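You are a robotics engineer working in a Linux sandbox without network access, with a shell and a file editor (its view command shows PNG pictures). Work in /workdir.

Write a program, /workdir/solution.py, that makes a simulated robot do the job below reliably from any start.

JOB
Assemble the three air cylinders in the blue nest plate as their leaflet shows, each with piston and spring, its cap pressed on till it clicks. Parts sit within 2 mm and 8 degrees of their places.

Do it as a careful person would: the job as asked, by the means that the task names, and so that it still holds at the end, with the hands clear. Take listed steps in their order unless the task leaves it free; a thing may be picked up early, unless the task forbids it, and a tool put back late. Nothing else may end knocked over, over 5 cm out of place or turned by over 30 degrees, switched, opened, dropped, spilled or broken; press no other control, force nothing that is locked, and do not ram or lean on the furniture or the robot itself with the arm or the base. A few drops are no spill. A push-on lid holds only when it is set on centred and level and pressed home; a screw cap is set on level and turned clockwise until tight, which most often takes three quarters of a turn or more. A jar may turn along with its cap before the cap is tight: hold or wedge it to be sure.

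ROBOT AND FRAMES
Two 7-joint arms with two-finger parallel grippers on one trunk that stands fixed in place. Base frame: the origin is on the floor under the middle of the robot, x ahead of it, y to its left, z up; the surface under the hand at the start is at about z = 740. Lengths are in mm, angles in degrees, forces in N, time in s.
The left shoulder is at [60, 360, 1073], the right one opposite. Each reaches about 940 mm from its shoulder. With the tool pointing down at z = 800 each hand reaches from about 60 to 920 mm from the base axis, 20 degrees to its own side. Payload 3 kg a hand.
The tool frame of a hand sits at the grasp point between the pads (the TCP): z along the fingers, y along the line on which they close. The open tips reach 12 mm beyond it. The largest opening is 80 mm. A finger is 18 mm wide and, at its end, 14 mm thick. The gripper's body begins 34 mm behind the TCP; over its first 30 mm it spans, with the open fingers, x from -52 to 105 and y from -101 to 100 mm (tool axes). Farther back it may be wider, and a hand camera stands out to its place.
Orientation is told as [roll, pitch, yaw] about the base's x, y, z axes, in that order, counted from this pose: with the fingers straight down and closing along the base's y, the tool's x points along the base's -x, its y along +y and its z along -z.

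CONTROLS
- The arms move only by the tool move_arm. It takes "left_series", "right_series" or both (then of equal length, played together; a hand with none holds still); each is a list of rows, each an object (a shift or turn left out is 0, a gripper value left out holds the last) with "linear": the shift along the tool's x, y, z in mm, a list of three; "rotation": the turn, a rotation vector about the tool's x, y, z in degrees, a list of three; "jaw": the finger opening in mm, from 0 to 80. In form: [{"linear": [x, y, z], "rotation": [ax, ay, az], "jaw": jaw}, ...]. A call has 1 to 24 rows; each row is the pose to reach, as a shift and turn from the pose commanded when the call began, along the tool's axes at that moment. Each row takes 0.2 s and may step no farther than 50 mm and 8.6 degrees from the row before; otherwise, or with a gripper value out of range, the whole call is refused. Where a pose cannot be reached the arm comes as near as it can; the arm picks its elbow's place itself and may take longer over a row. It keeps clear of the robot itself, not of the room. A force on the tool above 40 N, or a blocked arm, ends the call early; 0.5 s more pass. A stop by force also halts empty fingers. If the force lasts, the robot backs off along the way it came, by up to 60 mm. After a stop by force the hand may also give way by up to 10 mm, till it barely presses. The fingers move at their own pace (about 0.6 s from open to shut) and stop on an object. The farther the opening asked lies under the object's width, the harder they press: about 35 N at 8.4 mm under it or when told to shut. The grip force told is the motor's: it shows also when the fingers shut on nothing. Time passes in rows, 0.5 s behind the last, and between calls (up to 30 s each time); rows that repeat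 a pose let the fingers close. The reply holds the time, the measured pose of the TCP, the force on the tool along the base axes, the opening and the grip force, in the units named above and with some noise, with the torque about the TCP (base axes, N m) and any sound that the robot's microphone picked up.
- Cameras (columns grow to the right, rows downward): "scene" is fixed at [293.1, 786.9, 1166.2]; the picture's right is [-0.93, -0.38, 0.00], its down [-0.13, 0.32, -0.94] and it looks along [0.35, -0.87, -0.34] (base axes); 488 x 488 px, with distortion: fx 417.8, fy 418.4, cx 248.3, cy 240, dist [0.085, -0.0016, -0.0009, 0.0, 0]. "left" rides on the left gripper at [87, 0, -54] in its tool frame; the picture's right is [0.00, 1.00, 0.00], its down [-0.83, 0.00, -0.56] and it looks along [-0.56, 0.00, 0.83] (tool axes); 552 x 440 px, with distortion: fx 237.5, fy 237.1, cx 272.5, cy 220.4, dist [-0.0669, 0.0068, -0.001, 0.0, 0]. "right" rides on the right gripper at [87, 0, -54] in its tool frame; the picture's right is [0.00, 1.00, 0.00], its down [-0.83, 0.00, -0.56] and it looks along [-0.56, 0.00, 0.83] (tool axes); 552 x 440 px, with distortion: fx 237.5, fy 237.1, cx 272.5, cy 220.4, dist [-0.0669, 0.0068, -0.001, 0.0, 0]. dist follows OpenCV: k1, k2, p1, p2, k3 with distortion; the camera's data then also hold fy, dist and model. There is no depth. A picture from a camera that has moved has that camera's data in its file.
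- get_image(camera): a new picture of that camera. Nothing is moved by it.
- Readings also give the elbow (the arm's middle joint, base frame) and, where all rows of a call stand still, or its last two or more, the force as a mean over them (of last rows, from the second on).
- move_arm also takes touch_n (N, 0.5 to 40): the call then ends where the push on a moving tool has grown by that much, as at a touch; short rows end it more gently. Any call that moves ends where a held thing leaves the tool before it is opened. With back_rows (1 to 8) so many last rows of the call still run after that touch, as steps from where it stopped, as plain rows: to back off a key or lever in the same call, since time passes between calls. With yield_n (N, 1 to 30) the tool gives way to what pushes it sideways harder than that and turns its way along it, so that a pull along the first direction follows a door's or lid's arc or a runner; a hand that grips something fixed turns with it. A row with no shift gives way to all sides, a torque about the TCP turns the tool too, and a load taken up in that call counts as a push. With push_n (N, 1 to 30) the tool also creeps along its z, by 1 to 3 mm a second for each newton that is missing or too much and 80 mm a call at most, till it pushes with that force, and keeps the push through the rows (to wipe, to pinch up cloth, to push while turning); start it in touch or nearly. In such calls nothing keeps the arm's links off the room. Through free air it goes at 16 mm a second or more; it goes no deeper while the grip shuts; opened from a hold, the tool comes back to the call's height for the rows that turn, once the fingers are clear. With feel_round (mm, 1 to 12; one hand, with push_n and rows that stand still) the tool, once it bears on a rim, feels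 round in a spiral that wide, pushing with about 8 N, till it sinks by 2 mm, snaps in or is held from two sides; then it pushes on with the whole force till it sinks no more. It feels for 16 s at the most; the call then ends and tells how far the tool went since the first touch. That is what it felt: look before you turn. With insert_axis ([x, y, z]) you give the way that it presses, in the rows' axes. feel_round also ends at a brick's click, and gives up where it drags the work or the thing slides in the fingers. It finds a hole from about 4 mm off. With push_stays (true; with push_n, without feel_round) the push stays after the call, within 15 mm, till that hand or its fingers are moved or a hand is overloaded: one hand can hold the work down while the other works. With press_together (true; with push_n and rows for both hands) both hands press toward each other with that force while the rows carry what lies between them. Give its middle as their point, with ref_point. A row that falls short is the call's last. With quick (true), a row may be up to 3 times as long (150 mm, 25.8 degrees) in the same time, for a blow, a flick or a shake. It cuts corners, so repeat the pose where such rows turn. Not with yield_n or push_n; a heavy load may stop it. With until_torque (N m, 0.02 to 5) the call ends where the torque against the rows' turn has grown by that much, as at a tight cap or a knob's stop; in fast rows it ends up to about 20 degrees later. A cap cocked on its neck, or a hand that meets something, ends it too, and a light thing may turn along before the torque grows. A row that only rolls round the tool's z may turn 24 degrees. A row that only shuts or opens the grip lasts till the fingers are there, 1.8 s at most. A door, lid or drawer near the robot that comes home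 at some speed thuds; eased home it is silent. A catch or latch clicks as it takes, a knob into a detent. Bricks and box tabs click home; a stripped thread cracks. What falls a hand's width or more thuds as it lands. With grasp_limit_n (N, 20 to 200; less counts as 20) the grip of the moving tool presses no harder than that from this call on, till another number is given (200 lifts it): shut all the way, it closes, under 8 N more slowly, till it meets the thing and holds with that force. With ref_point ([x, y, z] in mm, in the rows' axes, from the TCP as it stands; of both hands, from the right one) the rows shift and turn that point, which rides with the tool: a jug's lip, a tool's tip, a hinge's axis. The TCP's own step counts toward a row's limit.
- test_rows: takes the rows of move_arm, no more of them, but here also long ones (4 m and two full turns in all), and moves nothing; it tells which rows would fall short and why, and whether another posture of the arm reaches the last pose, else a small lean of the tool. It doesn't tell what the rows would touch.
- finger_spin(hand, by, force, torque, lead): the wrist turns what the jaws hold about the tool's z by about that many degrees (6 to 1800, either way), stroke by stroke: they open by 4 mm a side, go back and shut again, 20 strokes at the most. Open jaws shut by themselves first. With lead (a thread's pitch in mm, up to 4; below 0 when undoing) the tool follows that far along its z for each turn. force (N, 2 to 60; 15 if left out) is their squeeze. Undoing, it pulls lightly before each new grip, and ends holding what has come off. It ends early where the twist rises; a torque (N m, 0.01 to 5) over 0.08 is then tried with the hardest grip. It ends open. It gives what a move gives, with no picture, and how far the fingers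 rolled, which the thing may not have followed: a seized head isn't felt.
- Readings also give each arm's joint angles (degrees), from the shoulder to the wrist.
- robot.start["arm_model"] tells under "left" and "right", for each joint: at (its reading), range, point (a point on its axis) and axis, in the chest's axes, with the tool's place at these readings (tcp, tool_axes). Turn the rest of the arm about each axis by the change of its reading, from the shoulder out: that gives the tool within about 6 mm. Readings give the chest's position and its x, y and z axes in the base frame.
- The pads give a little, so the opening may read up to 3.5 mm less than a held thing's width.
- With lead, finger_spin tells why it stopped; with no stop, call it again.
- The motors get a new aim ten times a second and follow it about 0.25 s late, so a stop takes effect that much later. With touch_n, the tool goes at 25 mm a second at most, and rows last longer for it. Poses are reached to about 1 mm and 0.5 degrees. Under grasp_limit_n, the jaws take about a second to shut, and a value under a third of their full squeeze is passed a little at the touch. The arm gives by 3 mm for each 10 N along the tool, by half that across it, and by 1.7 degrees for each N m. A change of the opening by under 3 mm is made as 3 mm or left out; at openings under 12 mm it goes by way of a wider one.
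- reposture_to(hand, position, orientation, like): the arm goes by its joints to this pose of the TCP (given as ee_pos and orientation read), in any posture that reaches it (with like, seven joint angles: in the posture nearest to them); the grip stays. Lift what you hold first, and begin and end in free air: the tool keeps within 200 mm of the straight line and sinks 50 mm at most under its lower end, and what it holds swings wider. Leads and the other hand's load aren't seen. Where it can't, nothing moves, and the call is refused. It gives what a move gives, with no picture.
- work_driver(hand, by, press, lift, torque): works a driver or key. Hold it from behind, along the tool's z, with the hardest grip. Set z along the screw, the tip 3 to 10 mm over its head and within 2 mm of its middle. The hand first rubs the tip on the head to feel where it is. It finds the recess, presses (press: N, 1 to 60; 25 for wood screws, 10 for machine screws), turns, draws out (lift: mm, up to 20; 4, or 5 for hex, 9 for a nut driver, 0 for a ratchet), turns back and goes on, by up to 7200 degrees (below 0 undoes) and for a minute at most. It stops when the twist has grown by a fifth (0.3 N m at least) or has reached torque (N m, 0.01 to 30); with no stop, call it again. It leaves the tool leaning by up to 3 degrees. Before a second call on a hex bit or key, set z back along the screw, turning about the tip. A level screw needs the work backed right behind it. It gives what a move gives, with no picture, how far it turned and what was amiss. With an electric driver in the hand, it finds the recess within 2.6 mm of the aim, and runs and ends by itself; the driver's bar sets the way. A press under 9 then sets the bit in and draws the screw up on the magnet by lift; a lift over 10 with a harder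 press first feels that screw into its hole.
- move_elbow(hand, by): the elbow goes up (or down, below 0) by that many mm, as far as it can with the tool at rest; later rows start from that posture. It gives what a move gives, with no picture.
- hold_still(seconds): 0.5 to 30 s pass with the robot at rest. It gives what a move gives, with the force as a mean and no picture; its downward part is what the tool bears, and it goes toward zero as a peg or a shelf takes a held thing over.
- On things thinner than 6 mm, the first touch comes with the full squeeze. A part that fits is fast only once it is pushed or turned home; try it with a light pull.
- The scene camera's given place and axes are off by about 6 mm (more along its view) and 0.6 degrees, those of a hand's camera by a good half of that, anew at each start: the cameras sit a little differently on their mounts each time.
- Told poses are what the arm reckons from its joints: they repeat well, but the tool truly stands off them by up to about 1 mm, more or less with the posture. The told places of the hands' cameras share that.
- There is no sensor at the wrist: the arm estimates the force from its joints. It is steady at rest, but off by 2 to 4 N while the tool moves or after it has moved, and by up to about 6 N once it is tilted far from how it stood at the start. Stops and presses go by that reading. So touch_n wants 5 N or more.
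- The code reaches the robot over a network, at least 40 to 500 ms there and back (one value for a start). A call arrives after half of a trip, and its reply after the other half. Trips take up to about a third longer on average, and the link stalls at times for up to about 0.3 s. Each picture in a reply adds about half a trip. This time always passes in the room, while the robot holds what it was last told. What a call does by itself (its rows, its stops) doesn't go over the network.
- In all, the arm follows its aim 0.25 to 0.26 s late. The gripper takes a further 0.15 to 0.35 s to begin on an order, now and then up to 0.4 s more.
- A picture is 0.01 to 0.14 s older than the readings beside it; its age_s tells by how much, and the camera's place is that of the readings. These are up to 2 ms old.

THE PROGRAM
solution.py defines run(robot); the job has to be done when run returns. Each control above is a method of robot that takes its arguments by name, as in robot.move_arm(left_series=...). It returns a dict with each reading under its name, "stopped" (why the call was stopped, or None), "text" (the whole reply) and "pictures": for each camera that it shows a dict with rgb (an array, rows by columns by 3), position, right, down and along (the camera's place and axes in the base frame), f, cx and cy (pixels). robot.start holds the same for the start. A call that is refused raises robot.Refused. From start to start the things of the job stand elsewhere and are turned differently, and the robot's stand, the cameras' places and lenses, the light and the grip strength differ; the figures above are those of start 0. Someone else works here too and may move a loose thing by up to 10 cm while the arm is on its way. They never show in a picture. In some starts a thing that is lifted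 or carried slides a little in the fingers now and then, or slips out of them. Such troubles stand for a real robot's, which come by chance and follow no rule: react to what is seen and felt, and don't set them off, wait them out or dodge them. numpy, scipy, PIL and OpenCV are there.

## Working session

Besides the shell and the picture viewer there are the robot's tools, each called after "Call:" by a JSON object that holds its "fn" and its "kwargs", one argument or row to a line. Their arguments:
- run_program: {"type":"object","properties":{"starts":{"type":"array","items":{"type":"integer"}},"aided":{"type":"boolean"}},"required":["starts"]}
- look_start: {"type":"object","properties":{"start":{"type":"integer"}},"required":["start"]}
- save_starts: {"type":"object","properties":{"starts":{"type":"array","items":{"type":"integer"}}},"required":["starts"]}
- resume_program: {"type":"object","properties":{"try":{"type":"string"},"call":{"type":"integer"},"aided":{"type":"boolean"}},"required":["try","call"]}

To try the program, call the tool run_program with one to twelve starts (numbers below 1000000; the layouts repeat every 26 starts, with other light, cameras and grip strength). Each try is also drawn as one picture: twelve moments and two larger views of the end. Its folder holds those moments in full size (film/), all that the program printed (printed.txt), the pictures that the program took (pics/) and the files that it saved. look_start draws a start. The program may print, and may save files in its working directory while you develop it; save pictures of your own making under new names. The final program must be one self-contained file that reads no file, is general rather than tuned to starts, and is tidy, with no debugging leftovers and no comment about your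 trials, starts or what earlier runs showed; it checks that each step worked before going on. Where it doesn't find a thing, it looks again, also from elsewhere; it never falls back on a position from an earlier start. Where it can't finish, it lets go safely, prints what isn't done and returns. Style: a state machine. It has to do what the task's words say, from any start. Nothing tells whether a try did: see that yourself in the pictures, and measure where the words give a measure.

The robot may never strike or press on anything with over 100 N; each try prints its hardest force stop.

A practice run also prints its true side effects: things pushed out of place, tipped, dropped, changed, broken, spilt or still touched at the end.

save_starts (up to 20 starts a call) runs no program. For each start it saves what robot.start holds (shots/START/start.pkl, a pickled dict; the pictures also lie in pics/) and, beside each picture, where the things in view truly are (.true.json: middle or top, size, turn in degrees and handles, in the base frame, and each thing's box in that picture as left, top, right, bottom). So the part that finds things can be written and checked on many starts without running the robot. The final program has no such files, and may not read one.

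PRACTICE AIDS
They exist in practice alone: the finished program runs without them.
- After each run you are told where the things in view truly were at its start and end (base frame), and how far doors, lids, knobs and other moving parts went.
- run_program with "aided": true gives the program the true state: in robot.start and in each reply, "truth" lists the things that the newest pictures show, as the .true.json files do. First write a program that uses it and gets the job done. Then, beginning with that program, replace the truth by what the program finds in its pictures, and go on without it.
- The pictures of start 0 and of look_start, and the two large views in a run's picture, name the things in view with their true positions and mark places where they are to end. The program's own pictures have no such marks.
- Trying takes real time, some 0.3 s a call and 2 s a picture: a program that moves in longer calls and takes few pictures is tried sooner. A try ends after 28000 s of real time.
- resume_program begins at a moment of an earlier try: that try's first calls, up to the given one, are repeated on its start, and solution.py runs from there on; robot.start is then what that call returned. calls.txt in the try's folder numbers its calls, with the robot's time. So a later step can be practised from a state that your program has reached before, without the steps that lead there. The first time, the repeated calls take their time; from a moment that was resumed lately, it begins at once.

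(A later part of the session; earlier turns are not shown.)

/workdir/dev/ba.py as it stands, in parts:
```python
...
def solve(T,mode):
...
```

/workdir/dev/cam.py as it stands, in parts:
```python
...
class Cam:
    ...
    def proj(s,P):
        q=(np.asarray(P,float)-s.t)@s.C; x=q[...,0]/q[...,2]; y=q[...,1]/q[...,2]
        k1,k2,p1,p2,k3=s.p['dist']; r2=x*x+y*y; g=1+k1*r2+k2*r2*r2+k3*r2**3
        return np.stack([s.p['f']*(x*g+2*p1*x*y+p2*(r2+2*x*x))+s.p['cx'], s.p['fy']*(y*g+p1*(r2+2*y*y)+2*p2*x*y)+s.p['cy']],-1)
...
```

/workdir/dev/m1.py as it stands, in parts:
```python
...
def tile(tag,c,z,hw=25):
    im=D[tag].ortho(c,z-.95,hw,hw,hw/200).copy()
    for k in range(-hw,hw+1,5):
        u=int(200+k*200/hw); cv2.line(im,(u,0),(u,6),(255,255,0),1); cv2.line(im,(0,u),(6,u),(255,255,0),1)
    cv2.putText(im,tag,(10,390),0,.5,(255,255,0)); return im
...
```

```bash
cd /workdir; cat > dev/data.py <<'E'
import sys,glob,pickle; sys.path.insert(0,'/workdir/dev')
from cam import *
KEY=['housing','piston','spring','end cap']
def logs(pat='runs/007_*'):
    return {f.split('/')[-2]:pickle.load(open(f,'rb')) for f in sorted(glob.glob('/workdir/'+pat+'/log.pkl'))}
E
python3 - <<'E'
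import sys; sys.path.insert(0,'dev')
from data import *
rows=[]
for n,L in logs().items():
    r=[]
    for name,cnt,hw in (('return spring',6,28),('white piston',4,45),('silver cylinder housing',2,55),('small brass piston',2,45)):
        for l in [l for l in L if l['tag']=='close '+name][:cnt]:
            ts=[t for t in l['truth'] if t['name']==name]
            t=min(ts,key=lambda t:np.linalg.norm(np.array(t['centre'])-l['pos']))
            uv=Cam(l['pic']).proj(np.array(t['centre']))
            r.append(cv2.resize(cv2.getRectSubPix(l['pic']['rgb'],(2*hw,2*hw),tuple(uv)),(112,112),interpolation=cv2.INTER_CUBIC))
    rows.append(np.hstack(r))
cv2.imwrite('/tmp/a.png',np.vstack(rows)[...,::-1])
E
```

```text
(no output)
```

View /tmp/a.png

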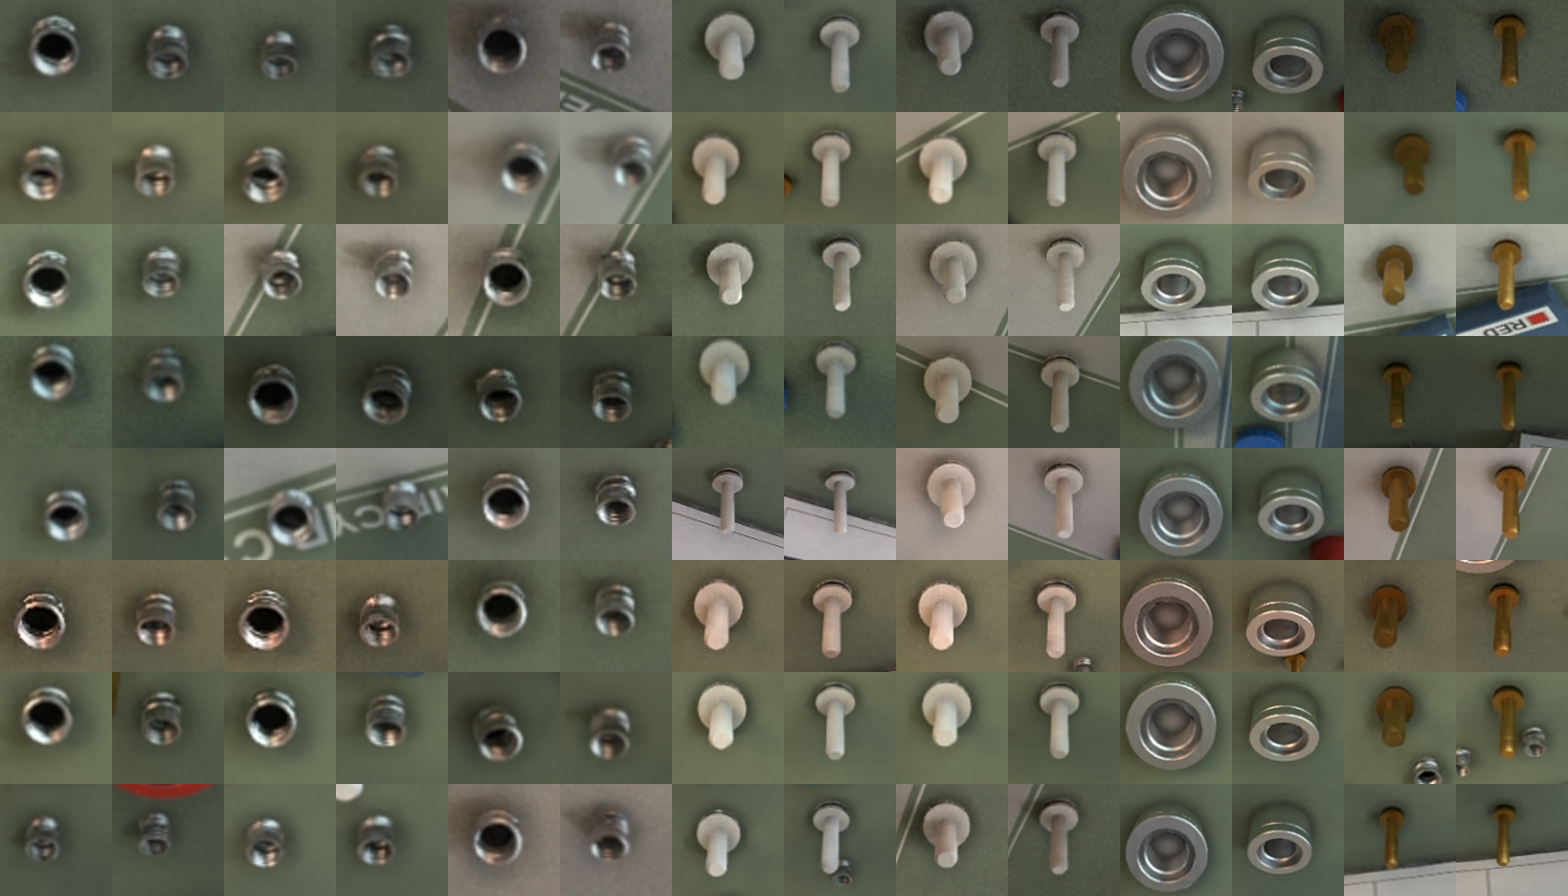

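```bash
cd /workdir; mkdir -p src; cat > src/a_head.py <<'E'
"""Assembles three air cylinders in their nest plate, in the order that the leaflet shows.

All lengths are in mm, angles in degrees and forces in N, in the robot's base frame.
"""
from dataclasses import dataclass, field

import cv2
import numpy as np
from scipy.optimize import least_squares
from scipy.spatial.transform import Rotation

TABLE = 740.0
UP = np.array([0.0, 0.0, 1.0])


def unit(v):
    return v / np.maximum(np.linalg.norm(v, axis=-1, keepdims=True), 1e-9)


def direction(angle):
    return np.array([np.cos(np.radians(angle)), np.sin(np.radians(angle)), 0.0])


def bearing(v):
    return float(np.degrees(np.arctan2(v[1], v[0])))


def wrap(angle):
    return (angle + 180.0) % 360.0 - 180.0


def flat_distance(a, b):
    return float(np.hypot(a[0] - b[0], a[1] - b[1]))


def at_height(p, z):
    return np.array([p[0], p[1], z], float)


def turn(rotvec):
    return Rotation.from_rotvec(rotvec, degrees=True).as_matrix()


def tool_axes(orientation):
    return Rotation.from_euler("xyz", orientation, degrees=True).as_matrix() @ np.diag([-1.0, 1.0, -1.0])

E
cat > src/b_view.py <<'E'

# ---------------------------------------------------------------- pictures

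class Mount:
    """Where a hand camera sits: its place in the tool frame and a turn of its told axes."""

    def __init__(self, place):
        self.told = np.r_[place, 0.0, 0.0, 0.0]
        self.value = self.told.copy()


class View:
    """A hand camera's picture with the pose that it was taken from."""

    def __init__(self, picture, tcp, axes, opening, mount):
        self.picture, self.tcp, self.axes, self.opening, self.mount = picture, tcp, axes, opening, mount
        told = np.array([picture["right"], picture["down"], picture["along"]]).T
        self.told_axes = Rotation.from_matrix(told).as_matrix()
        self.rgb = np.ascontiguousarray(picture["rgb"][..., :3])
        self.clear = self.clear_of_hand()

    @property
    def eye(self):
        return self.tcp + self.axes @ self.mount.value[:3]

    def project(self, points):
        q = (points - self.eye) @ (self.told_axes @ turn(self.mount.value[3:]))
        depth = np.maximum(q[..., 2], 1.0)
        x, y = np.clip(q[..., 0] / depth, -2, 2), np.clip(q[..., 1] / depth, -2, 2)
        pic = self.picture
        k1, k2, p1, p2, k3 = pic.get("dist", np.zeros(5))
        r2 = x * x + y * y
        gain = 1 + r2 * (k1 + r2 * (k2 + r2 * k3))
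        u = pic["f"] * (x * gain + 2 * p1 * x * y + p2 * (r2 + 2 * x * x)) + pic["cx"]
        v = pic.get("fy", pic["f"]) * (y * gain + p1 * (r2 + 2 * y * y) + 2 * p2 * x * y) + pic["cy"]
        return np.stack([u, v], -1)

    def clear_of_hand(self):
        """The mask of the pixels that neither the fingers nor the palm hide."""
        mask = np.zeros(self.rgb.shape[:2], np.uint8)
        mask[3:-3, 3:-3] = 1
        for side in (-1, 1):
            corners = [(x, side * (self.opening / 2 + y), z) for x in (-11, 12)
                       for y, z in ((-1.5, 14), (17, 14), (-1.5, -12), (32, -34), (5, -34))]
            uv = self.project(self.tcp + np.array(corners) @ self.axes.T)
            cv2.fillConvexPoly(mask, cv2.convexHull(np.round(uv).astype(np.int32)), 0)
        palm = self.project(self.tcp + self.axes @ [30.0, 0.0, -32.0])
        mask[int(palm[1]) - 20:] = 0
        return mask

    def sees(self, uv):
        rows, columns = self.clear.shape
        u = np.clip(np.round(uv[..., 0]).astype(int), 0, columns - 1)
        v = np.clip(np.round(uv[..., 1]).astype(int), 0, rows - 1)
        return self.clear[v, u] > 0

    def colours(self, points):
        return sample(self.rgb, self.project(points)).astype(float)


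def sample(image, uv, how=cv2.INTER_LINEAR):
    """Reads an image at an array of pixel places of any shape."""
    grid = uv.astype(np.float32).reshape(-1, uv.shape[-2], 2)
    out = cv2.remap(image, grid, None, how, borderMode=cv2.BORDER_REPLICATE)
    return out.reshape(uv.shape[:-1] + image.shape[2:])


def level_grid(low, high, z, step):
    """Points of a level plane; x grows along the columns and y along the rows."""
    x, y = np.meshgrid(np.arange(low[0], high[0], step), np.arange(low[1], high[1], step))
    return np.stack([x, y, np.full_like(x, z)], -1)


def edge_pixels(view, points, tangents):
    """Projects model edges; gives their pixels and their normals in the picture."""
    uv = view.project(points)
    along = unit(view.project(points + 0.3 * tangents) - uv)
    return uv, np.stack([-along[..., 1], along[..., 0]], -1)


def find_edges(view, points, tangents, reach):
    """Seeks the picture's edge within `reach` pixels of each model point.

    Gives the pixels found, the normals, and weights from 0 (no edge there) to 1.
    """
    uv, normal = edge_pixels(view, points, tangents)
    along = np.stack([normal[:, 1], -normal[:, 0]], -1)
    steps = np.arange(-reach - 2.0, reach + 2.01, 0.5)
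    line = uv[:, None] + steps[None, :, None] * normal[:, None]
    image = cv2.GaussianBlur(view.rgb.astype(np.float32), (0, 0), 0.6)
    profile = np.mean([sample(image, line + k * along[:, None], cv2.INTER_CUBIC) for k in (-1, 0, 1)], 0)
    slope = np.linalg.norm(profile[:, 3:] - profile[:, :-3], axis=2)
    place = (steps[3:] + steps[:-3]) / 2
    peaks = (slope[:, 1:-1] >= slope[:, :-2]) & (slope[:, 1:-1] > slope[:, 2:])
    best = 1 + np.argmax(peaks * slope[:, 1:-1] * np.exp(-0.5 * (place[1:-1] / reach) ** 2), 1)
    row = np.arange(len(uv))
    before, top, after = slope[row, best - 1], slope[row, best], slope[row, best + 1]
    shift = place[best] + 0.25 * np.clip((after - before) / np.maximum(2 * top - before - after, 1e-6), -1, 1)
    contrast = top / (profile.mean((1, 2)) + 25.0)
    weight = contrast ** 2 / (contrast ** 2 + 0.08 ** 2) * peaks.any(1) * view.sees(uv)
    return uv + shift[:, None] * normal, normal, weight


def fit_edges(views, model, start, spread, reaches):
    """Fits parameters so that a model's edges lie on those of the pictures.

    `model(parameters, view)` gives the edge points and tangents; `spread` tells how far each
    parameter may be off at the start. Gives the parameters and, for each view, the share of
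    the visible model edges that the picture bears out.
    """
    start = np.array(start, float)
    value = start.copy()
    for reach in reaches:
        found = [find_edges(view, *model(value, view), reach) for view in views]

        def gaps(x):
            return [np.sum((view.project(model(x, view)[0]) - uv) * normal, 1)
                    for view, (uv, normal, _) in zip(views, found)]

        def residuals(x):
            return np.concatenate([gap * f[2] for gap, f in zip(gaps(x), found)] + [(x - start) / spread])

        value = least_squares(residuals, value, loss="cauchy", f_scale=max(0.4, reach / 4),
                              max_nfev=12, xtol=1e-6, ftol=1e-4).x
    support = [np.sum(weight * (np.abs(gap) < 0.9)) / max(view.sees(uv).sum(), 0.3 * len(uv))
               for view, gap, (uv, _, weight) in zip(views, gaps(value), found)]
    return value, np.array(support)

E
cat > src/c_plate.py <<'E'

# ---------------------------------------------------------------- the nest plate

PLATE_HALF = np.array([96.0, 38.0])
PLATE_TOP = TABLE + 18.0
POCKET_RADIUS = 20.5
POCKET_FLOOR = PLATE_TOP - 8.0
POCKETS = {"red": (-62.0, 5.0), "silver": (0.0, 5.0), "black": (62.0, 5.0)}
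LABEL = (-93.0, -36.25, 93.0, -19.75)
RED_MARK = (-88.7, -32.9, -77.6, -23.2)
BLACK_MARK = (35.2, -32.9, 46.5, -23.2)


def box_edges(x0, y0, x1, y1, step):
    corners = np.array([(x0, y0, 0), (x1, y0, 0), (x1, y1, 0), (x0, y1, 0)], float)
    rows = []
    for a, b in zip(corners, np.roll(corners, -1, 0)):
        length = np.linalg.norm(b - a)
        way = (b - a) / length
        rows += [np.r_[a + s * way, way] for s in np.linspace(2, length - 2, max(4, int(length / step)))]
    return np.array(rows)


def ring_edges(centre, radius, angles):
    out = np.stack([np.cos(np.radians(angles)), np.sin(np.radians(angles)), 0.0 * angles], -1)
    return np.hstack([centre + radius * out, np.cross(UP, out)])


@dataclass
class Plate:
    """The plate's pose: the middle of its top face, and the bearing from the red to the black pocket."""
    centre: np.ndarray
    yaw: float

    def pocket(self, colour):
        return self.centre + turn(self.yaw * UP) @ np.r_[POCKETS[colour], 0.0]

    def local(self, points):
        return (points - self.centre) @ turn(self.yaw * UP)

    def gap(self, points):
        """How far points lie outside the plate, seen from above."""
        return np.linalg.norm(np.maximum(np.abs(self.local(points)[..., :2]) - PLATE_HALF, 0), axis=-1)

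    def edges(self, local):
        axes = turn(self.yaw * UP)
        return self.centre + local[:, :3] @ axes.T, local[:, 3:] @ axes.T


def plate_edges(empty):
    """The edges of the plate's top face in its own frame, with the rims of the empty pockets."""
    edges = [box_edges(*LABEL, 4), box_edges(*RED_MARK, 3), box_edges(*BLACK_MARK, 3)]
    edges += [ring_edges(np.r_[POCKETS[c], 0.0], POCKET_RADIUS, np.arange(0.0, 360, 9)) for c in empty]
    return np.vstack(edges)


def label_pattern(yaw, step):
    """How the plate's label and the blue around it look from above, and the mask of both."""
    grid = level_grid((-106, -106), (106.1, 106.1), 0.0, step) @ turn(yaw * UP)

    def inside(x0, y0, x1, y1):
        return (grid[..., 0] > x0) & (grid[..., 0] < x1) & (grid[..., 1] > y0) & (grid[..., 1] < y1)

    pattern = np.empty(grid.shape, np.float32)
    pattern[:] = (65, 90, 115)
    pattern[inside(*LABEL)] = (220, 215, 205)
    for x0, x1 in ((-74, -47), (-13, 24), (49, 87)):
        pattern[inside(x0, -32, x1, -24)] = (140, 137, 130)
    pattern[inside(*RED_MARK)] = (210, 60, 45)
    pattern[inside(*BLACK_MARK)] = (45, 45, 45)
    return cv2.GaussianBlur(pattern, (0, 0), 0.8), inside(-96, -39, 96, -13).astype(np.float32)


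def seek_plate(views, low, high):
    """Finds the plate by its label within a rectangle of the table; gives None if it isn't there."""
    step = 3.0
    grid = level_grid(np.array(low) - 106, np.array(high) + 106, PLATE_TOP, step)
    total, weights = np.zeros(grid.shape, np.float32), np.full(grid.shape[:2], 1e-9, np.float32)
    for view in views:
        uv = view.project(grid)
        steepness = (view.eye[2] - PLATE_TOP) / np.linalg.norm(grid - view.eye, axis=-1)
        weight = view.sees(uv) * steepness ** 16
        total += sample(cv2.GaussianBlur(view.rgb, (0, 0), 1.2), uv) * weight[..., None]
        weights += weight
    mosaic = total / weights[..., None] + np.random.default_rng(0).normal(0, 4, grid.shape).astype(np.float32)
    matches = []
    for yaw in np.arange(-180.0, 180.0, 3.0):
        pattern, mask = label_pattern(yaw, step)
        score = np.nan_to_num(cv2.matchTemplate(mosaic, pattern, cv2.TM_CCOEFF_NORMED, mask=mask))
        _, best, _, (column, row) = cv2.minMaxLoc(score)
        matches.append((best, yaw, grid[row, column] + [106, 106, 0]))
    best, yaw, centre = max(matches, key=lambda match: match[0])
    return (Plate(centre, yaw) if best > 0.55 else None), best


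def fit_plate(view, guess, empty, reaches=(6, 3, 1.5)):
    """Refines the plate's pose in one picture; also gives how well the picture bears it out."""
    local = plate_edges(empty)
    value, support = fit_edges([view], lambda x, _: Plate(x[:3], x[3]).edges(local),
                               np.r_[guess.centre, guess.yaw], np.array([10, 10, 1.0, 10]), reaches)
    return Plate(value[:3], value[3]), support[0]


def calibrate(views, guess, empty):
    """Fits a camera's mount to pictures of the plate from several sides; gives the plate and the support."""
    mount, local = views[0].mount, plate_edges(empty)

    def model(x, _):
        mount.value = x[:6]
        return Plate(at_height(x[6:8], PLATE_TOP), x[8]).edges(local)

    value, support = fit_edges(views, model, np.r_[mount.value, guess.centre[:2], guess.yaw],
                               np.array([4, 4, 4, 0.4, 0.4, 0.4, 10, 10, 10]), (12, 8, 5, 3, 2, 1.5))
    mount.value = value[:6]
    return Plate(at_height(value[6:8], PLATE_TOP), value[8]), support

E
cat > dev/lib.py <<'E'
import glob,pickle,os,time
_src=''.join(open(f).read() for f in sorted(glob.glob('/workdir/src/[a-e]_*.py')))
exec(compile(_src,'src','exec'))
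def load(run):
    L=pickle.load(open(f'/workdir/runs/{run}/log.pkl','rb'))
    M={}
    for l in L:
        R=tool_axes(l['ori']); p=np.array(l['pos'],float)
        if l['hand'] not in M: M[l['hand']]=Mount(R.T@(l['pic']['position']-p))
        l['view']=View(l['pic'],p,R,l['width'],M[l['hand']])
    return L,M
RUNS=sorted(f.split('/')[-2] for f in glob.glob('/workdir/runs/007_*/log.pkl'))
np.set_printoptions(precision=2,suppress=True,linewidth=200)
E
cat > dev/t_plate.py <<'E'
from lib import *
for run in RUNS:
    L,M=load(run)
    sv=[l['view'] for l in L if l['tag']=='survey']
    t=time.time(); pl,sc=seek_plate(sv,(330,-400),(850,520))
    tr=[t_ for l in L for t_ in l['truth'] if 'nest' in t_['name']][-1]
    print(run,pl,'%.2f'%sc,tr['centre'],tr['yaw'],'%.1fs'%(time.time()-t))
    for h in M:
        cv=[l['view'] for l in L if l['tag']=='cal' and l['hand']==h]
        if not cv: continue
        t=time.time(); p2,sup=calibrate(cv,pl,POCKETS)
        print('   ',h,M[h].value-M[h].told,p2.centre,'%.2f'%p2.yaw,sup,'%.1fs'%(time.time()-t))
        print('        ',[ (fit_plate(v,p2,POCKETS)[0].centre-p2.centre).round(2).tolist() for v in cv])
E
cd dev; python3 t_plate.py
```

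```text
007_start26 Plate(centre=array([ 642., -232.,  758.]), yaw=np.float64(-81.0)) 0.75 [646.0, -231.0, 749.0] -80.0 4.9s
    right [-2.79 -0.49 -0.22 -0.21  0.49 -0.19] [ 646.43 -231.74  758.  ] -79.51 [0.99 0.96 0.98 0.98] 0.2s
         [[-0.01, -0.06, -0.19], [-0.02, 0.13, -0.01], [0.02, -0.05, 0.1], [0.05, 0.04, 0.12]]
007_start30 Plate(centre=array([561., -70., 758.]), yaw=np.float64(90.0)) 0.87 [562.0, -73.0, 749.0] 90.0 4.9s
    left [ 3.73  2.56 -0.83 -0.19  0.49 -0.19] [561.79 -72.06 758.  ] 90.50 [0.98 0.98 0.93 0.98] 0.2s
         [[0.04, 0.06, -0.04], [0.06, -0.12, -0.09], [-0.2, 0.21, 0.3], [-0.0, -0.17, -0.21]]
    right [-0.1  -4.19 -2.32 -0.19 -0.08  0.23] [561.84 -72.38 758.  ] 89.79 [0.98 0.95 0.96 0.96] 0.2s
         [[-0.14, -0.0, 0.06], [0.05, 0.15, -0.15], [-0.09, -0.04, 0.1], [0.05, -0.06, -0.1]]
007_start32 Plate(centre=array([594., 209., 758.]), yaw=np.float64(-72.0)) 0.83 [595.0, 211.0, 749.0] -73.0 5.0s
    left [-0.78  0.59 -5.61  0.21  0.58 -0.91] [595.64 210.45 758.  ] -71.97 [0.98 0.94 0.88 0.98] 0.2s
         [[-0.05, 0.13, 0.04], [0.19, -0.36, 0.2], [-0.22, 0.39, 0.15], [0.05, -0.15, 0.31]]
007_start35 Plate(centre=array([561.,  77., 758.]), yaw=np.float64(174.0)) 0.82 [568.0, 78.0, 749.0] 175.0 5.1s
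    left [-5.55 -0.16 -1.14 -0.15  0.8  -0.55] [568.32  78.55 758.  ] 175.86 [0.97 0.97 0.97 0.95] 0.2s
         [[0.09, 0.07, -0.09], [0.18, 0.01, -0.25], [-0.05, 0.06, 0.05], [-0.16, -0.03, 0.07]]
    right [-1.32 -0.22  1.28  0.38  0.58 -0.34] [568.26  78.2  758.  ] 175.54 [0.99 0.99 0.98 0.99] 0.2s
         [[-0.15, -0.01, 0.1], [0.17, 0.05, -0.03], [-0.2, -0.01, 0.09], [0.13, -0.13, -0.15]]
007_start41 Plate(centre=array([696., 182., 758.]), yaw=np.float64(-93.0)) 0.79 [692.0, 178.0, 749.0] -92.0 4.9s
    left [ 4.87 -2.51 -5.2   0.27 -0.03  0.03] [691.42 177.74 758.  ] -92.33 [0.96 0.97 0.93 0.95] 0.2s
         [[-0.25, 0.09, 0.19], [0.14, 0.04, 0.34], [-0.07, 0.13, 0.14], [0.04, -0.31, 0.31]]
007_start42 Plate(centre=array([438., 155., 758.]), yaw=np.float64(-138.0)) 0.80 [437.0, 161.0, 749.0] -139.0 5.0s
    left [ 0.33  4.42  1.32 -0.19  0.48 -1.84] [438.3  160.73 758.  ] -137.46 [0.99 0.98 0.99 0.99] 0.2s
         [[-0.03, -0.02, 0.23], [-0.2, 0.19, -0.54], [-0.03, -0.06, 0.17], [0.04, 0.06, -0.21]]
    right [-1.46 -0.18 -0.6   0.11  0.05 -0.02] [437.54 159.98 758.  ] -139.18 [0.99 0.98 0.96 0.95] 0.2s
         [[-0.01, -0.02, 0.07], [0.1, 0.16, -0.08], [-0.22, -0.18, -0.16], [0.17, 0.2, 0.34]]
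007_start46 Plate(centre=array([555., 251., 758.]), yaw=np.float64(78.0)) 0.81 [557.0, 254.0, 749.0] 78.0 4.9s
    left [-3.74  1.17 -0.74  0.14  0.4  -0.12] [558.01 253.41 758.  ] 78.57 [0.94 0.98 0.99 0.96] 0.2s
         [[-0.03, -0.13, 0.77], [-0.07, 0.03, -0.26], [0.03, -0.11, -0.14], [-0.0, 0.25, -0.09]]
007_start49 Plate(centre=array([675., 146., 758.]), yaw=np.float64(-90.0)) 0.85 [668.0, 148.0, 749.0] -90.0 4.9s
    left [ 7.25  2.4  -6.86 -0.23  0.29 -0.12] [667.47 146.77 758.  ] -90.19 [0.99 0.99 0.99 0.98] 0.2s
         [[0.03, -0.04, 0.19], [-0.06, 0.02, -0.32], [0.05, -0.02, -0.09], [-0.04, 0.11, 0.06]]
```

```bash
cd /workdir; cat > dev/t_plate2.py <<'E'
from lib import *
out={}; allres=[]
loc=plate_edges(POCKETS)
for run in RUNS:
    L,M=load(run)
    tr=[t_ for l in L for t_ in l['truth'] if 'nest' in t_['name']][-1]
    pl=Plate(at_height(tr['centre'],PLATE_TOP),tr['yaw'])
    for h in M:
        cv=[l['view'] for l in L if l['tag']=='cal' and l['hand']==h]
        sv=[l['view'] for l in L if l['tag']=='survey' and l['hand']==h and l['view'].sees(l['view'].project(pl.edges(loc)[0])).mean()>.7 and flat_distance(l['view'].eye,pl.centre)<230]
        if cv:
            p2,sup=calibrate(cv+sv,pl,POCKETS); pl=p2
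            print(run,h,M[h].value-M[h].told,p2.centre-tr['centre'],'%.2f'%(p2.yaw-tr['yaw']),sup)
            for v in cv:
                q,_=fit_plate(v,p2,POCKETS); P,T=q.edges(loc); uv,n,w=find_edges(v,P,T,1.5)
                N=np.cross(T,UP); sc=np.sum((v.project(P+N)-v.project(P))*n,1)
                allres.append(np.where(w>.5,np.sum((uv-v.project(P))*n,1)/sc,np.nan))
    for h in M:
        if not [l for l in L if l['tag']=='cal' and l['hand']==h]:
            # development only: anchor the other hand on the true places of round parts
            print(run,h,'no cal')
    out[run]={h:M[h].value for h in M}
pickle.dump(out,open('mounts.pkl','wb'))
R=np.array(allres); m=np.nanmedian(R,0)
i=0
for name,e in [('label',box_edges(*LABEL,4)),('red',box_edges(*RED_MARK,3)),('black',box_edges(*BLACK_MARK,3))]:
    r=m[i:i+len(e)]; i+=len(e)
    print(name,[round(float(np.mean(r[(e[:,3:]@d)>.9])),2) for d in ([1,0,0],[0,1,0],[-1,0,0],[0,-1,0])],'outward: y0,x1,y1,x0')
a=np.radians(np.arange(0,360,9))
for c in POCKETS:
    r=m[i:i+40]; i+=40; print(c,np.linalg.lstsq(np.c_[np.cos(a),np.sin(a),a*0+1],r,rcond=None)[0])
E
cd dev; python3 t_plate2.py
```

```text
007_start26 right [-3.06 -0.09 -0.23 -0.11  0.31 -0.03] [ 0.44 -0.74  9.  ] 0.26 [0.99 0.97 0.97 0.99 0.98 0.95]
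007_start26 left no cal
007_start30 left [ 3.73  2.56 -0.83 -0.19  0.49 -0.19] [-0.21  0.94  9.  ] 0.50 [0.98 0.98 0.93 0.98]
007_start30 right [ 0.17 -3.99 -2.14 -0.31 -0.13  0.16] [-0.19  0.62  9.  ] -0.17 [0.98 0.95 0.96 0.98 0.9  0.97 0.96]
007_start32 left [-0.36  1.83 -5.08 -0.01  0.05 -0.34] [ 0.69 -0.7   9.  ] 0.28 [0.99 0.98 0.68 0.98 0.98 0.98]
007_start32 right no cal
007_start35 left [-5.39  0.19 -1.19 -0.2   0.59 -0.12] [0.34 0.55 9.  ] 0.37 [0.97 0.97 0.96 0.94 0.95 0.96]
007_start35 right [-0.91  0.64  1.8   0.17  0.29 -0.42] [0.26 0.24 9.  ] 0.52 [0.99 0.99 0.93 0.98 0.97]
007_start41 left [ 5.31 -2.52 -4.66  0.01 -0.02  0.02] [-0.53 -0.16  9.  ] -0.31 [0.98 0.93 0.97 0.76 0.98 0.9  0.94 0.93]
007_start41 right no cal
007_start42 left [-0.27  5.37  0.85  0.05 -0.14 -0.09] [ 1.34 -0.39  9.  ] -0.33 [0.95 0.92 0.96 0.95 0.99 0.94]
007_start42 right [-1.24  0.15 -0.22 -0.02 -0.13  0.35] [ 0.57 -1.01  9.  ] -0.62 [0.99 0.98 0.96 0.96 0.98]
007_start46 left [-3.    1.86 -0.34 -0.22  0.02  0.43] [ 0.93 -0.56  9.  ] -0.09 [0.41 0.97 0.99 0.98 0.99 0.94 0.93 0.97]
007_start46 right no cal
007_start49 left [ 7.16  2.46 -7.04 -0.17  0.28 -0.16] [-0.53 -1.25  9.  ] -0.16 [0.99 0.99 0.99 0.98 0.98 0.98 0.99]
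007_start49 right no cal
label [-0.08, 0.41, -0.14, 0.36] outward: y0,x1,y1,x0
red [-0.0, -0.09, 0.02, 0.33] outward: y0,x1,y1,x0
black [-0.14, -0.03, -0.11, 0.09] outward: y0,x1,y1,x0
red [-0.02  0.02 -0.1 ]
silver [ 0.02  0.03 -0.09]
black [ 0.06  0.03 -0.08]
```

```bash
cd /workdir; python3 - <<'E'
import re
s=open('src/b_view.py').read()
i=s.index('def fit_edges')
s=s[:i]+'''def fit_edges(views, model, start, spread, reaches):
    """Fits parameters so that a model's edges lie on those of the pictures.

    `model(parameters, k)` gives the edge points and tangents for the k-th view; `spread` tells how
    far each parameter may be off at the start. Gives the parameters and, for each view, the share
    of the visible model edges that the picture bears out.
    """
    start, spread = np.array(start, float), np.array(spread, float)
    value = start.copy()

    def gaps(x):
        return np.concatenate([view.project(model(x, k)[0]) for k, view in enumerate(views)]) - pixels

    for reach in reaches:
        found = [find_edges(view, *model(value, k), reach) for k, view in enumerate(views)]
        pixels, normals, weights = (np.concatenate(column) for column in zip(*found))
        gap = np.sum(gaps(value) * normals, 1)
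        slopes = np.stack([np.sum(gaps(value + d) * normals, 1) - gap for d in 0.01 * np.eye(len(value))], 1) / 0.01
        step = np.zeros(len(value))
        for scale in np.geomspace(reach, max(0.35, reach / 4), 6):
            trust = 4 * weights / (1 + ((gap + slopes @ step) / scale) ** 2) ** 2
            step = -np.linalg.solve(slopes.T * trust @ slopes + np.diag(spread ** -2),
                                    slopes.T @ (trust * gap) + (value - start) / spread ** 2)
        value = value + step
    borne = np.split(weights * (np.abs(np.sum(gaps(value) * normals, 1)) < 0.9), len(views))
    return value, np.array([b.sum() / max(view.sees(f[0]).sum(), 0.3 * len(b))
                            for view, b, f in zip(views, borne, found)])

'''
s=s.replace('''    image = cv2.GaussianBlur(view.rgb.astype(np.float32), (0, 0), 0.6)
    profile = np.mean([sample(image,''','''    profile = np.mean([sample(view.smooth,''')
s=s.replace('''    @property
    def eye(self):''','''    @cached_property
    def smooth(self):
        return cv2.GaussianBlur(self.rgb.astype(np.float32), (0, 0), 0.6)

    @cached_property
    def grain(self):
        """Per pixel, the direction of an edge there as a doubled angle, fading where contrast is weak."""
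        return edge_field(cv2.GaussianBlur(np.log(self.rgb.astype(np.float32) + 25), (0, 0), 0.9), 0.022)

    @property
    def eye(self):''')
s=s.replace('''def edge_pixels(''','''def edge_field(image, faint):
    gx, gy = (cv2.Sobel(image, cv2.CV_32F, dx, 1 - dx, scale=1 / 8) for dx in (1, 0))
    xx, xy, yy = ((a * b).sum(2) for a, b in ((gx, gx), (gx, gy), (gy, gy)))
    return np.dstack([xx - yy, 2 * xy]) / (xx + yy + faint ** 2)[..., None]


def edge_pixels(''')
open('src/b_view.py','w').write(s)
s=open('src/a_head.py').read()
s=s.replace("from scipy.optimize import least_squares\n","").replace("from dataclasses import dataclass, field\n","from dataclasses import dataclass, field\nfrom functools import cached_property\n")
open('src/a_head.py','w').write(s)
s=open('src/c_plate.py').read()
s=s.replace("LABEL = (-93.0, -36.25, 93.0, -19.75)","LABEL = (-93.4, -36.15, 93.4, -19.9)").replace("RED_MARK = (-88.7, -32.9, -77.6, -23.2)","RED_MARK = (-89.0, -32.9, -77.7, -23.2)").replace("BLACK_MARK = (35.2, -32.9, 46.5, -23.2)","BLACK_MARK = (35.1, -32.8, 46.5, -23.3)").replace("POCKET_RADIUS = 20.5","POCKET_RADIUS = 20.4")
i=s.index('def calibrate')
s=s[:i]+'''def calibrate(views, guess, empty):
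    """Fits a camera's mount to pictures of the plate from several sides; gives the plate and the support.

    Each picture may be a little off by itself, as the arm's reckoning is.
    """
    mount, local = views[0].mount, plate_edges(empty)

    def model(x, k):
        mount.value = x[:6]
        own = x[9 + 4 * k:13 + 4 * k]
        return Plate(at_height(x[6:8], PLATE_TOP) + own[:3], x[8] + own[3]).edges(local)

    value = np.r_[mount.told, guess.centre[:2], guess.yaw, np.zeros(4 * len(views))]
    spread = np.r_[4, 4, 4, 0.4, 0.4, 0.4, 10, 10, 10, np.tile([0.25, 0.25, 0.25, 0.15], len(views))]
    value, support = fit_edges(views, model, value, spread, (12, 12, 8, 5, 3, 2, 1.5))
    mount.value = value[:6]
    steady = np.abs(value[9:]).max() < 1.5
    return Plate(at_height(value[6:8], PLATE_TOP), value[8]), support * steady

'''
open('src/c_plate.py','w').write(s)
E
cat > src/d_parts.py <<'E'

# ---------------------------------------------------------------- the parts

@dataclass(frozen=True)
class Shape:
    """A round part that stands upright, as its edges show it. Heights count from its foot."""
    radius: float
    height: float
    rings: tuple        # (radius, height, first angle, last angle); 0 degrees points away from the camera
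    walls: tuple        # (radius, lowest, highest)
    rod: float = 0.0    # the radius of a rod that hides part of the first ring


HOUSING = Shape(20.0, 25.0, ((19.8, 24.8, -180, 180), (13.6, 24.8, -180, 180)), ((20.0, 3, 23),))
CAP = Shape(20.0, 12.0, ((19.8, 11.8, -180, 180), (4.5, 12.0, -180, 180)), ())
WHITE_PISTON = Shape(10.0, 38.0, ((10.0, 6.0, -180, 180), (2.9, 38.0, -80, 80)), ((4.0, 9, 35),), 4.0)
BRASS_PISTON = Shape(8.0, 38.0, ((8.0, 6.0, -180, 180), (2.9, 38.0, -80, 80)), ((4.0, 9, 35),), 4.0)
SPRING = Shape(6.4, 11.5, ((6.2, 11.0, -100, 100), (4.6, 11.0, 100, 260), (6.2, 0.8, 110, 250)), ((6.2, 1, 11),))
SHAPES = {"red": HOUSING, "silver": HOUSING, "black": HOUSING, "white": WHITE_PISTON, "brass": BRASS_PISTON,
          "spring": SPRING, "cap": CAP}


def outline(shape, toward):
    """The edges that a camera sees of an upright part, from its foot; `toward` leads from there to the camera."""
    away, reach = bearing(-toward), max(np.hypot(*toward[:2]), 1e-3)
    edges = []
    for k, (radius, z, first, last) in enumerate(shape.rings):
        count = max(6, int((last - first) / 360 * (12 + 2.4 * radius)))
        ring = ring_edges(z * UP, radius, away + first + (np.arange(count) + 0.5) * (last - first) / count)
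        if k == 0 and shape.rod:
            beyond, beside = (ring[:, :3] @ direction(away + a) for a in (0, 90))
            shadow = shape.rod + 1 + reach * (shape.height - z) / (toward[2] - shape.height)
            ring = ring[(beyond < 0) | (np.abs(beside) > shape.rod + 1.5) | (beyond > shadow)]
        edges.append(ring)
    for radius, low, high in shape.walls:
        if reach > radius + 2:
            count = int(min((high - low) * reach / np.linalg.norm(toward) / 1.6, 14))
            for side in (-1, 1):
                foot = radius * direction(away + 180 + side * np.degrees(np.arccos(radius / reach)))
                edges += [np.r_[foot + z * UP, UP][None] for z in np.linspace(low, high, count)]
    return np.vstack(edges)


def outline_scores(view, shape, feet):
    """How well the picture's edges follow a part's outline at each of some nearby places (-1 to 1).

    Also gives the share of the outline that is in view.
    """
    middle = feet.mean(0)
    edges = outline(shape, view.eye - middle)
    _, normal = edge_pixels(view, middle + edges[:, :3], edges[:, 3:])
    doubled = np.stack([normal[:, 0] ** 2 - normal[:, 1] ** 2, 2 * normal[:, 0] * normal[:, 1]], -1)
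    uv = view.project(feet[:, None] + edges[:, :3])
    seen = view.sees(uv)
    fit = np.sum(sample(view.grain, uv) * doubled, -1) * seen
    return fit.sum(1) / np.maximum(seen.sum(1), 0.6 * len(edges)), seen.mean()


def best_place(view, shape, foot, reach, step):
    """The place within `reach` of a foot point at which a part's outline fits the picture best."""
    feet = level_grid(foot[:2] - reach, foot[:2] + reach + 0.01, foot[2], step).reshape(-1, 3)
    scores, share = outline_scores(view, shape, feet)
    return feet[np.argmax(scores)], float(scores.max()), share


def fit_part(view, shape, foot, height_spread=0.3):
    """Refines an upright part's foot point in one picture; also gives how well the picture bears it out."""
    edges = outline(shape, view.eye - foot)
    value, support = fit_edges([view], lambda x, _: (x + edges[:, :3], edges[:, 3:]), foot,
                               (2.0, 2.0, height_spread), (2.5, 2, 1.5))
    return value, support[0]

E
cat > dev/t_mounts.py <<'E'
from lib import *
out={}
loc=plate_edges(POCKETS)
NAME={'red cylinder housing':'red','silver cylinder housing':'silver','black cylinder housing':'black','white piston':'white','small brass piston':'brass','return spring':'spring','blue end cap':'cap'}
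for run in RUNS:
    L,M=load(run)
    tr=[t_ for l in L for t_ in l['truth'] if 'nest' in t_['name']][-1]
    pl=Plate(at_height(tr['centre'],PLATE_TOP),tr['yaw'])
    for h in M:
        cv=[l['view'] for l in L if l['tag']=='cal' and l['hand']==h]
        sv=[l['view'] for l in L if l['tag']=='survey' and l['hand']==h and l['view'].sees(l['view'].project(pl.edges(loc)[0])).mean()>.7 and flat_distance(l['view'].eye,pl.centre)<230]
        if cv:
            t=time.time()
            p2,sup=calibrate(cv+sv,pl,POCKETS); pl=p2
            print(run,h,M[h].value-M[h].told,p2.centre-tr['centre'],'%.2f'%(p2.yaw-tr['yaw']),sup,'%.1f'%(time.time()-t))
        else:
            from scipy.optimize import least_squares
            obs=[]
            for l in L:
                if l['hand']!=h: continue
                for t in l['truth']:
                    k=NAME.get(t['name'])
                    if k in('red','cap','black','silver'):
                        f=at_height(t['centre'],TABLE); v=l['view']
                        if flat_distance(f,v.eye)>170: continue
                        g,sc,sh=best_place(v,SHAPES[k],f,12,1.)
                        if sh>.95 and sc>.5: obs.append((v,f+SHAPES[k].height*UP,v.project(g+SHAPES[k].height*UP)))
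            def res(x):
                M[h].value=M[h].told+x
                return np.r_[np.concatenate([v.project(P)-uv for v,P,uv in obs]),x/[4,4,4,.3,.3,.3]]
            x=least_squares(res,np.zeros(6),loss='soft_l1').x; res(x); print(run,h,'anchored',x,len(obs))
    out[run]={h:M[h].value for h in M}
pickle.dump(out,open('mounts.pkl','wb'))
E
cat >> dev/lib.py <<'E'
NAME={'red cylinder housing':'red','silver cylinder housing':'silver','black cylinder housing':'black','white piston':'white','small brass piston':'brass','return spring':'spring','blue end cap':'cap'}
def loadc(run):
    L,M=load(run); m=pickle.load(open('/workdir/dev/mounts.pkl','rb'))[run]
    for h in M: M[h].value=m[h]
    return L,M
E
cd dev; python3 t_mounts.py
cat > t_close.py <<'E'
from lib import *
import collections
res=collections.defaultdict(list); tiles=[]
for run in RUNS:
    L,M=loadc(run)
    C=[l for l in L if l['tag'].startswith('close')]
    for a,b in zip(C[::2],C[1::2]):
        name=a['tag'][6:]; k=NAME[name]
        ts=[t for t in a['truth'] if t['name']==name]
        if not ts: continue
        t=min(ts,key=lambda t:np.linalg.norm(np.array(t['centre'])-a['pos'])); f=at_height(t['centre'],TABLE)
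        r=[]
        for l in (a,b):
            v=l['view']; g,sc,sh=best_place(v,SHAPES[k],f,5,.5); g2,sup=fit_part(v,SHAPES[k],g,1e-3); g3,_=fit_part(v,SHAPES[k],g2,3)
            r.append(np.r_[v.axes.T@(g2-f),sc,sup,g3[2]-TABLE,np.degrees(np.arctan2(flat_distance(v.eye,f),v.eye[2]-750))])
        res[k].append(r)
for k,r in res.items():
    r=np.array(r); ok=r[:,0,6]<30
    d=(r[:,1,:2]-r[:,0,:2])[ok]
    print(k,len(r),ok.sum(),'err steep',r[ok,0,:2].mean(0),r[ok,0,:2].std(0),'obl-steep',d.mean(0),d.std(0),'score min/med',r[:,:,3].min(0),np.median(r[:,:,3],0),'sup',r[:,:,4].min(0),np.median(r[:,:,4],0),'z',r[ok,:,5].mean(0),r[ok,:,5].std(0))
E
python3 t_close.py
```

```text
007_start26 left anchored [-3.44 -0.23  0.46  0.14  0.1  -0.24] 23
007_start26 right [-3.36  0.07 -0.41  0.    0.28  0.01] [ 0.47 -0.75  9.  ] 0.21 [0.99 0.98 0.98 0.98 0.98 0.96] 0.2
007_start30 left [ 3.61  3.28 -0.77 -0.17  0.2  -0.13] [-0.27  0.9   9.  ] 0.37 [0.98 0.98 0.98 0.98] 0.1
007_start30 right [-0.06 -3.95 -2.32 -0.21 -0.13  0.11] [-0.32  0.69  9.  ] -0.12 [0.98 0.97 0.98 0.98 0.9  0.98 0.97] 0.3
007_start32 left [-0.32  1.45 -4.98 -0.05  0.13 -0.27] [ 0.71 -0.68  9.  ] 0.25 [0.99 0.98 0.99 0.98 0.98 0.98] 0.2
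007_start32 right anchored [-0.76 -0.91 -2.13 -0.07  0.1  -0.13] 18
007_start35 left [-5.6   1.53 -1.12 -0.14  0.23 -0.37] [0.35 0.6  9.  ] 0.42 [0.98 0.97 0.97 0.98 0.95 0.98] 0.3
007_start35 right [-0.99  0.71  1.7   0.21  0.25 -0.32] [0.27 0.21 9.  ] 0.41 [0.99 0.99 0.99 0.99 0.98] 0.2
007_start41 left [ 5.75 -2.34 -4.38 -0.09 -0.07 -0.07] [-0.68 -0.33  9.  ] -0.24 [0.98 0.98 0.98 0.96 0.98 0.96 0.95 0.98] 0.4
007_start41 right anchored [-2.99  0.2   1.38  0.01  0.03  0.19] 2
007_start42 left [-0.15  5.58  1.08 -0.03 -0.25 -0.05] [ 1.25 -0.53  9.  ] -0.42 [0.99 0.99 0.99 0.99 0.99 0.99] 0.2
007_start42 right [-0.74  0.1   0.03 -0.23 -0.08  0.31] [ 0.57 -0.93  9.  ] -0.53 [0.99 0.99 0.99 0.99 0.98] 0.2
007_start46 left [-3.26  1.86 -0.38 -0.13  0.09  0.32] [ 0.89 -0.58  9.  ] 0.07 [0.99 0.98 0.99 0.99 0.99 0.97 0.97 0.99] 0.4
007_start46 right anchored [ 1.07  1.2   0.7   0.16  0.02 -0.03] 5
007_start49 left [ 7.06  2.71 -6.89 -0.17  0.21 -0.17] [-0.48 -1.25  9.  ] -0.16 [0.99 0.99 0.99 0.97 0.98 0.98 0.99] 0.3
red 8 7 err steep [ 0.21 -0.21] [1.29 0.74] obl-steep [0.69 0.14] [0.97 0.3 ] score min/med [0.93 0.9 ] [0.95 0.93] sup [0.54 0.78] [0.87 0.93] z [0.96 0.43] [0.92 0.91]
white 16 15 err steep [ 0.31 -0.26] [1.14 1.11] obl-steep [0.16 0.05] [0.95 0.47] score min/med [0.78 0.77] [0.95 0.93] sup [0.77 0.78] [0.91 0.87] z [0.91 0.6 ] [1.09 0.94]
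spring 24 16 err steep [0.3  0.18] [0.99 0.81] obl-steep [ 0.21 -0.44] [0.96 0.75] score min/med [0.48 0.21] [0.72 0.54] sup [0.5  0.36] [0.8  0.76] z [-0.77  0.3 ] [1.08 1.11]
silver 8 7 err steep [0.49 0.07] [1.33 0.87] obl-steep [ 0.2 -0.2] [1.14 0.48] score min/med [0.82 0.73] [0.93 0.92] sup [0.73 0.67] [0.9  0.88] z [0.79 0.91] [0.4  0.65]
black 8 7 err steep [ 0.04 -0.49] [1.19 0.86] obl-steep [0.31 0.12] [0.93 0.41] score min/med [0.88 0.88] [0.92 0.91] sup [0.73 0.73] [0.77 0.81] z [0.57 0.65] [0.43 0.54]
cap 24 22 err steep [ 0.32 -0.2 ] [0.97 0.48] obl-steep [0.61 0.06] [0.65 0.44] score min/med [0.93 0.91] [0.96 0.95] sup [0.69 0.68] [0.85 0.87] z [-0.1   0.25] [0.8  0.93]
brass 8 6 err steep [-0.28 -0.27] [0.56 0.42] obl-steep [ 0.82 -0.03] [1.17 0.35] score min/med [0.79 0.76] [0.87 0.85] sup [0.72 0.7 ] [0.81 0.83] z [1.83 0.29] [1.88 0.82]Traceback (most recent call last):
  File "/workdir/dev/t_mounts.py", line 31, in <module>
    x=least_squares(res,np.zeros(6),loss='soft_l1').x; res(x); print(run,h,'anchored',x,len(obs))
      ~~~~~~~~~~~~~^^^^^^^^^^^^^^^^^^^^^^^^^^^^^^^^
    return func(*args, **kwargs)
    vector_fun = VectorFunction(
        fun_wrapped,
    ...<6 lines>...
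        workers=workers
    )
    self._update_fun()
    ~~~~~~~~~~~~~~~~^^
    self.f = self.fun_wrapped(xp_copy(self.x))
             ~~~~~~~~~~~~~~~~^^^^^^^^^^^^^^^^^
    return np.atleast_1d(self.fun(x))
                         ~~~~~~~~^^^
    return self.f(x, *self.args, **self.kwargs)
           ~~~~~~^^^^^^^^^^^^^^^^^^^^^^^^^^^^^^
  File "/workdir/dev/t_mounts.py", line 30, in res
    return np.r_[np.concatenate([v.project(P)-uv for v,P,uv in obs]),x/[4,4,4,.3,.3,.3]]
                 ~~~~~~~~~~~~~~^^^^^^^^^^^^^^^^^^^^^^^^^^^^^^^^^^^^^
ValueError: need at least one array to concatenate
```

```bash
cd /workdir/dev; sed -i "s/if k in('red','cap','black','silver'):/if k in('red','cap','black','silver','white','brass'):/; s/>170: continue/>200: continue/; s/if sh>.95 and sc>.5/if sh>.9 and sc>.65/" t_mounts.py; python3 t_mounts.py | grep anch; cat >> t_close.py <<'E'
E
python3 - <<'E'
s=open('t_close.py').read()
s=s.replace("        r=[]\n","        r=[]\n        if not [l for l in L if l['tag']=='cal' and l['hand']==a['hand']]: continue\n")
open('t_close.py','w').write(s)
E
python3 t_close.py
```

```text
007_start26 left anchored [-3.7  -0.13  0.57  0.32  0.07 -0.29] 38
007_start32 right anchored [-0.41 -1.09 -1.98 -0.13  0.11  0.04] 41
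007_start41 right anchored [-1.98  0.19  0.8  -0.12  0.07  0.18] 18
007_start46 right anchored [ 1.15  1.31  1.24  0.13 -0.04  0.1 ] 12
007_start49 right anchored [ 0.57  2.25 -0.48 -0.25  0.07 -0.01] 6
white 10 10 err steep [-0.34 -0.28] [0.72 0.96] obl-steep [-0.05  0.17] [0.32 0.37] score min/med [0.91 0.89] [0.95 0.95] sup [0.87 0.83] [0.94 0.9 ] z [1.21 0.93] [0.34 0.25]
spring 17 12 err steep [-0.05  0.35] [0.76 0.77] obl-steep [ 0.01 -0.35] [0.75 0.55] score min/med [0.49 0.33] [0.78 0.57] sup [0.5  0.65] [0.8  0.84] z [-0.73  0.31] [1.14 0.96]
brass 7 5 err steep [-0.31 -0.15] [0.59 0.35] obl-steep [ 0.34 -0.1 ] [0.33 0.27] score min/med [0.78 0.76] [0.86 0.86] sup [0.72 0.75] [0.81 0.83] z [ 1.29 -0.03] [1.41 0.46]
cap 21 19 err steep [ 0.25 -0.1 ] [0.71 0.47] obl-steep [0.65 0.08] [0.55 0.41] score min/med [0.93 0.91] [0.96 0.95] sup [0.77 0.78] [0.86 0.88] z [-0.12  0.29] [0.39 0.41]
red 6 5 err steep [-0.42 -0.3 ] [0.8  0.73] obl-steep [0.94 0.24] [0.67 0.33] score min/med [0.94 0.91] [0.95 0.94] sup [0.81 0.9 ] [0.91 0.94] z [1.06 0.43] [0.4 0.4]
silver 7 6 err steep [0.1  0.19] [0.96 1.  ] obl-steep [ 0.59 -0.14] [0.95 0.45] score min/med [0.83 0.73] [0.93 0.92] sup [0.8  0.66] [0.91 0.91] z [0.56 0.59] [0.21 0.46]
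black 7 6 err steep [-0.32 -0.53] [0.79 0.86] obl-steep [0.62 0.12] [0.75 0.39] score min/med [0.88 0.88] [0.92 0.92] sup [0.67 0.71] [0.78 0.82] z [0.37 0.38] [0.43 0.18]
```

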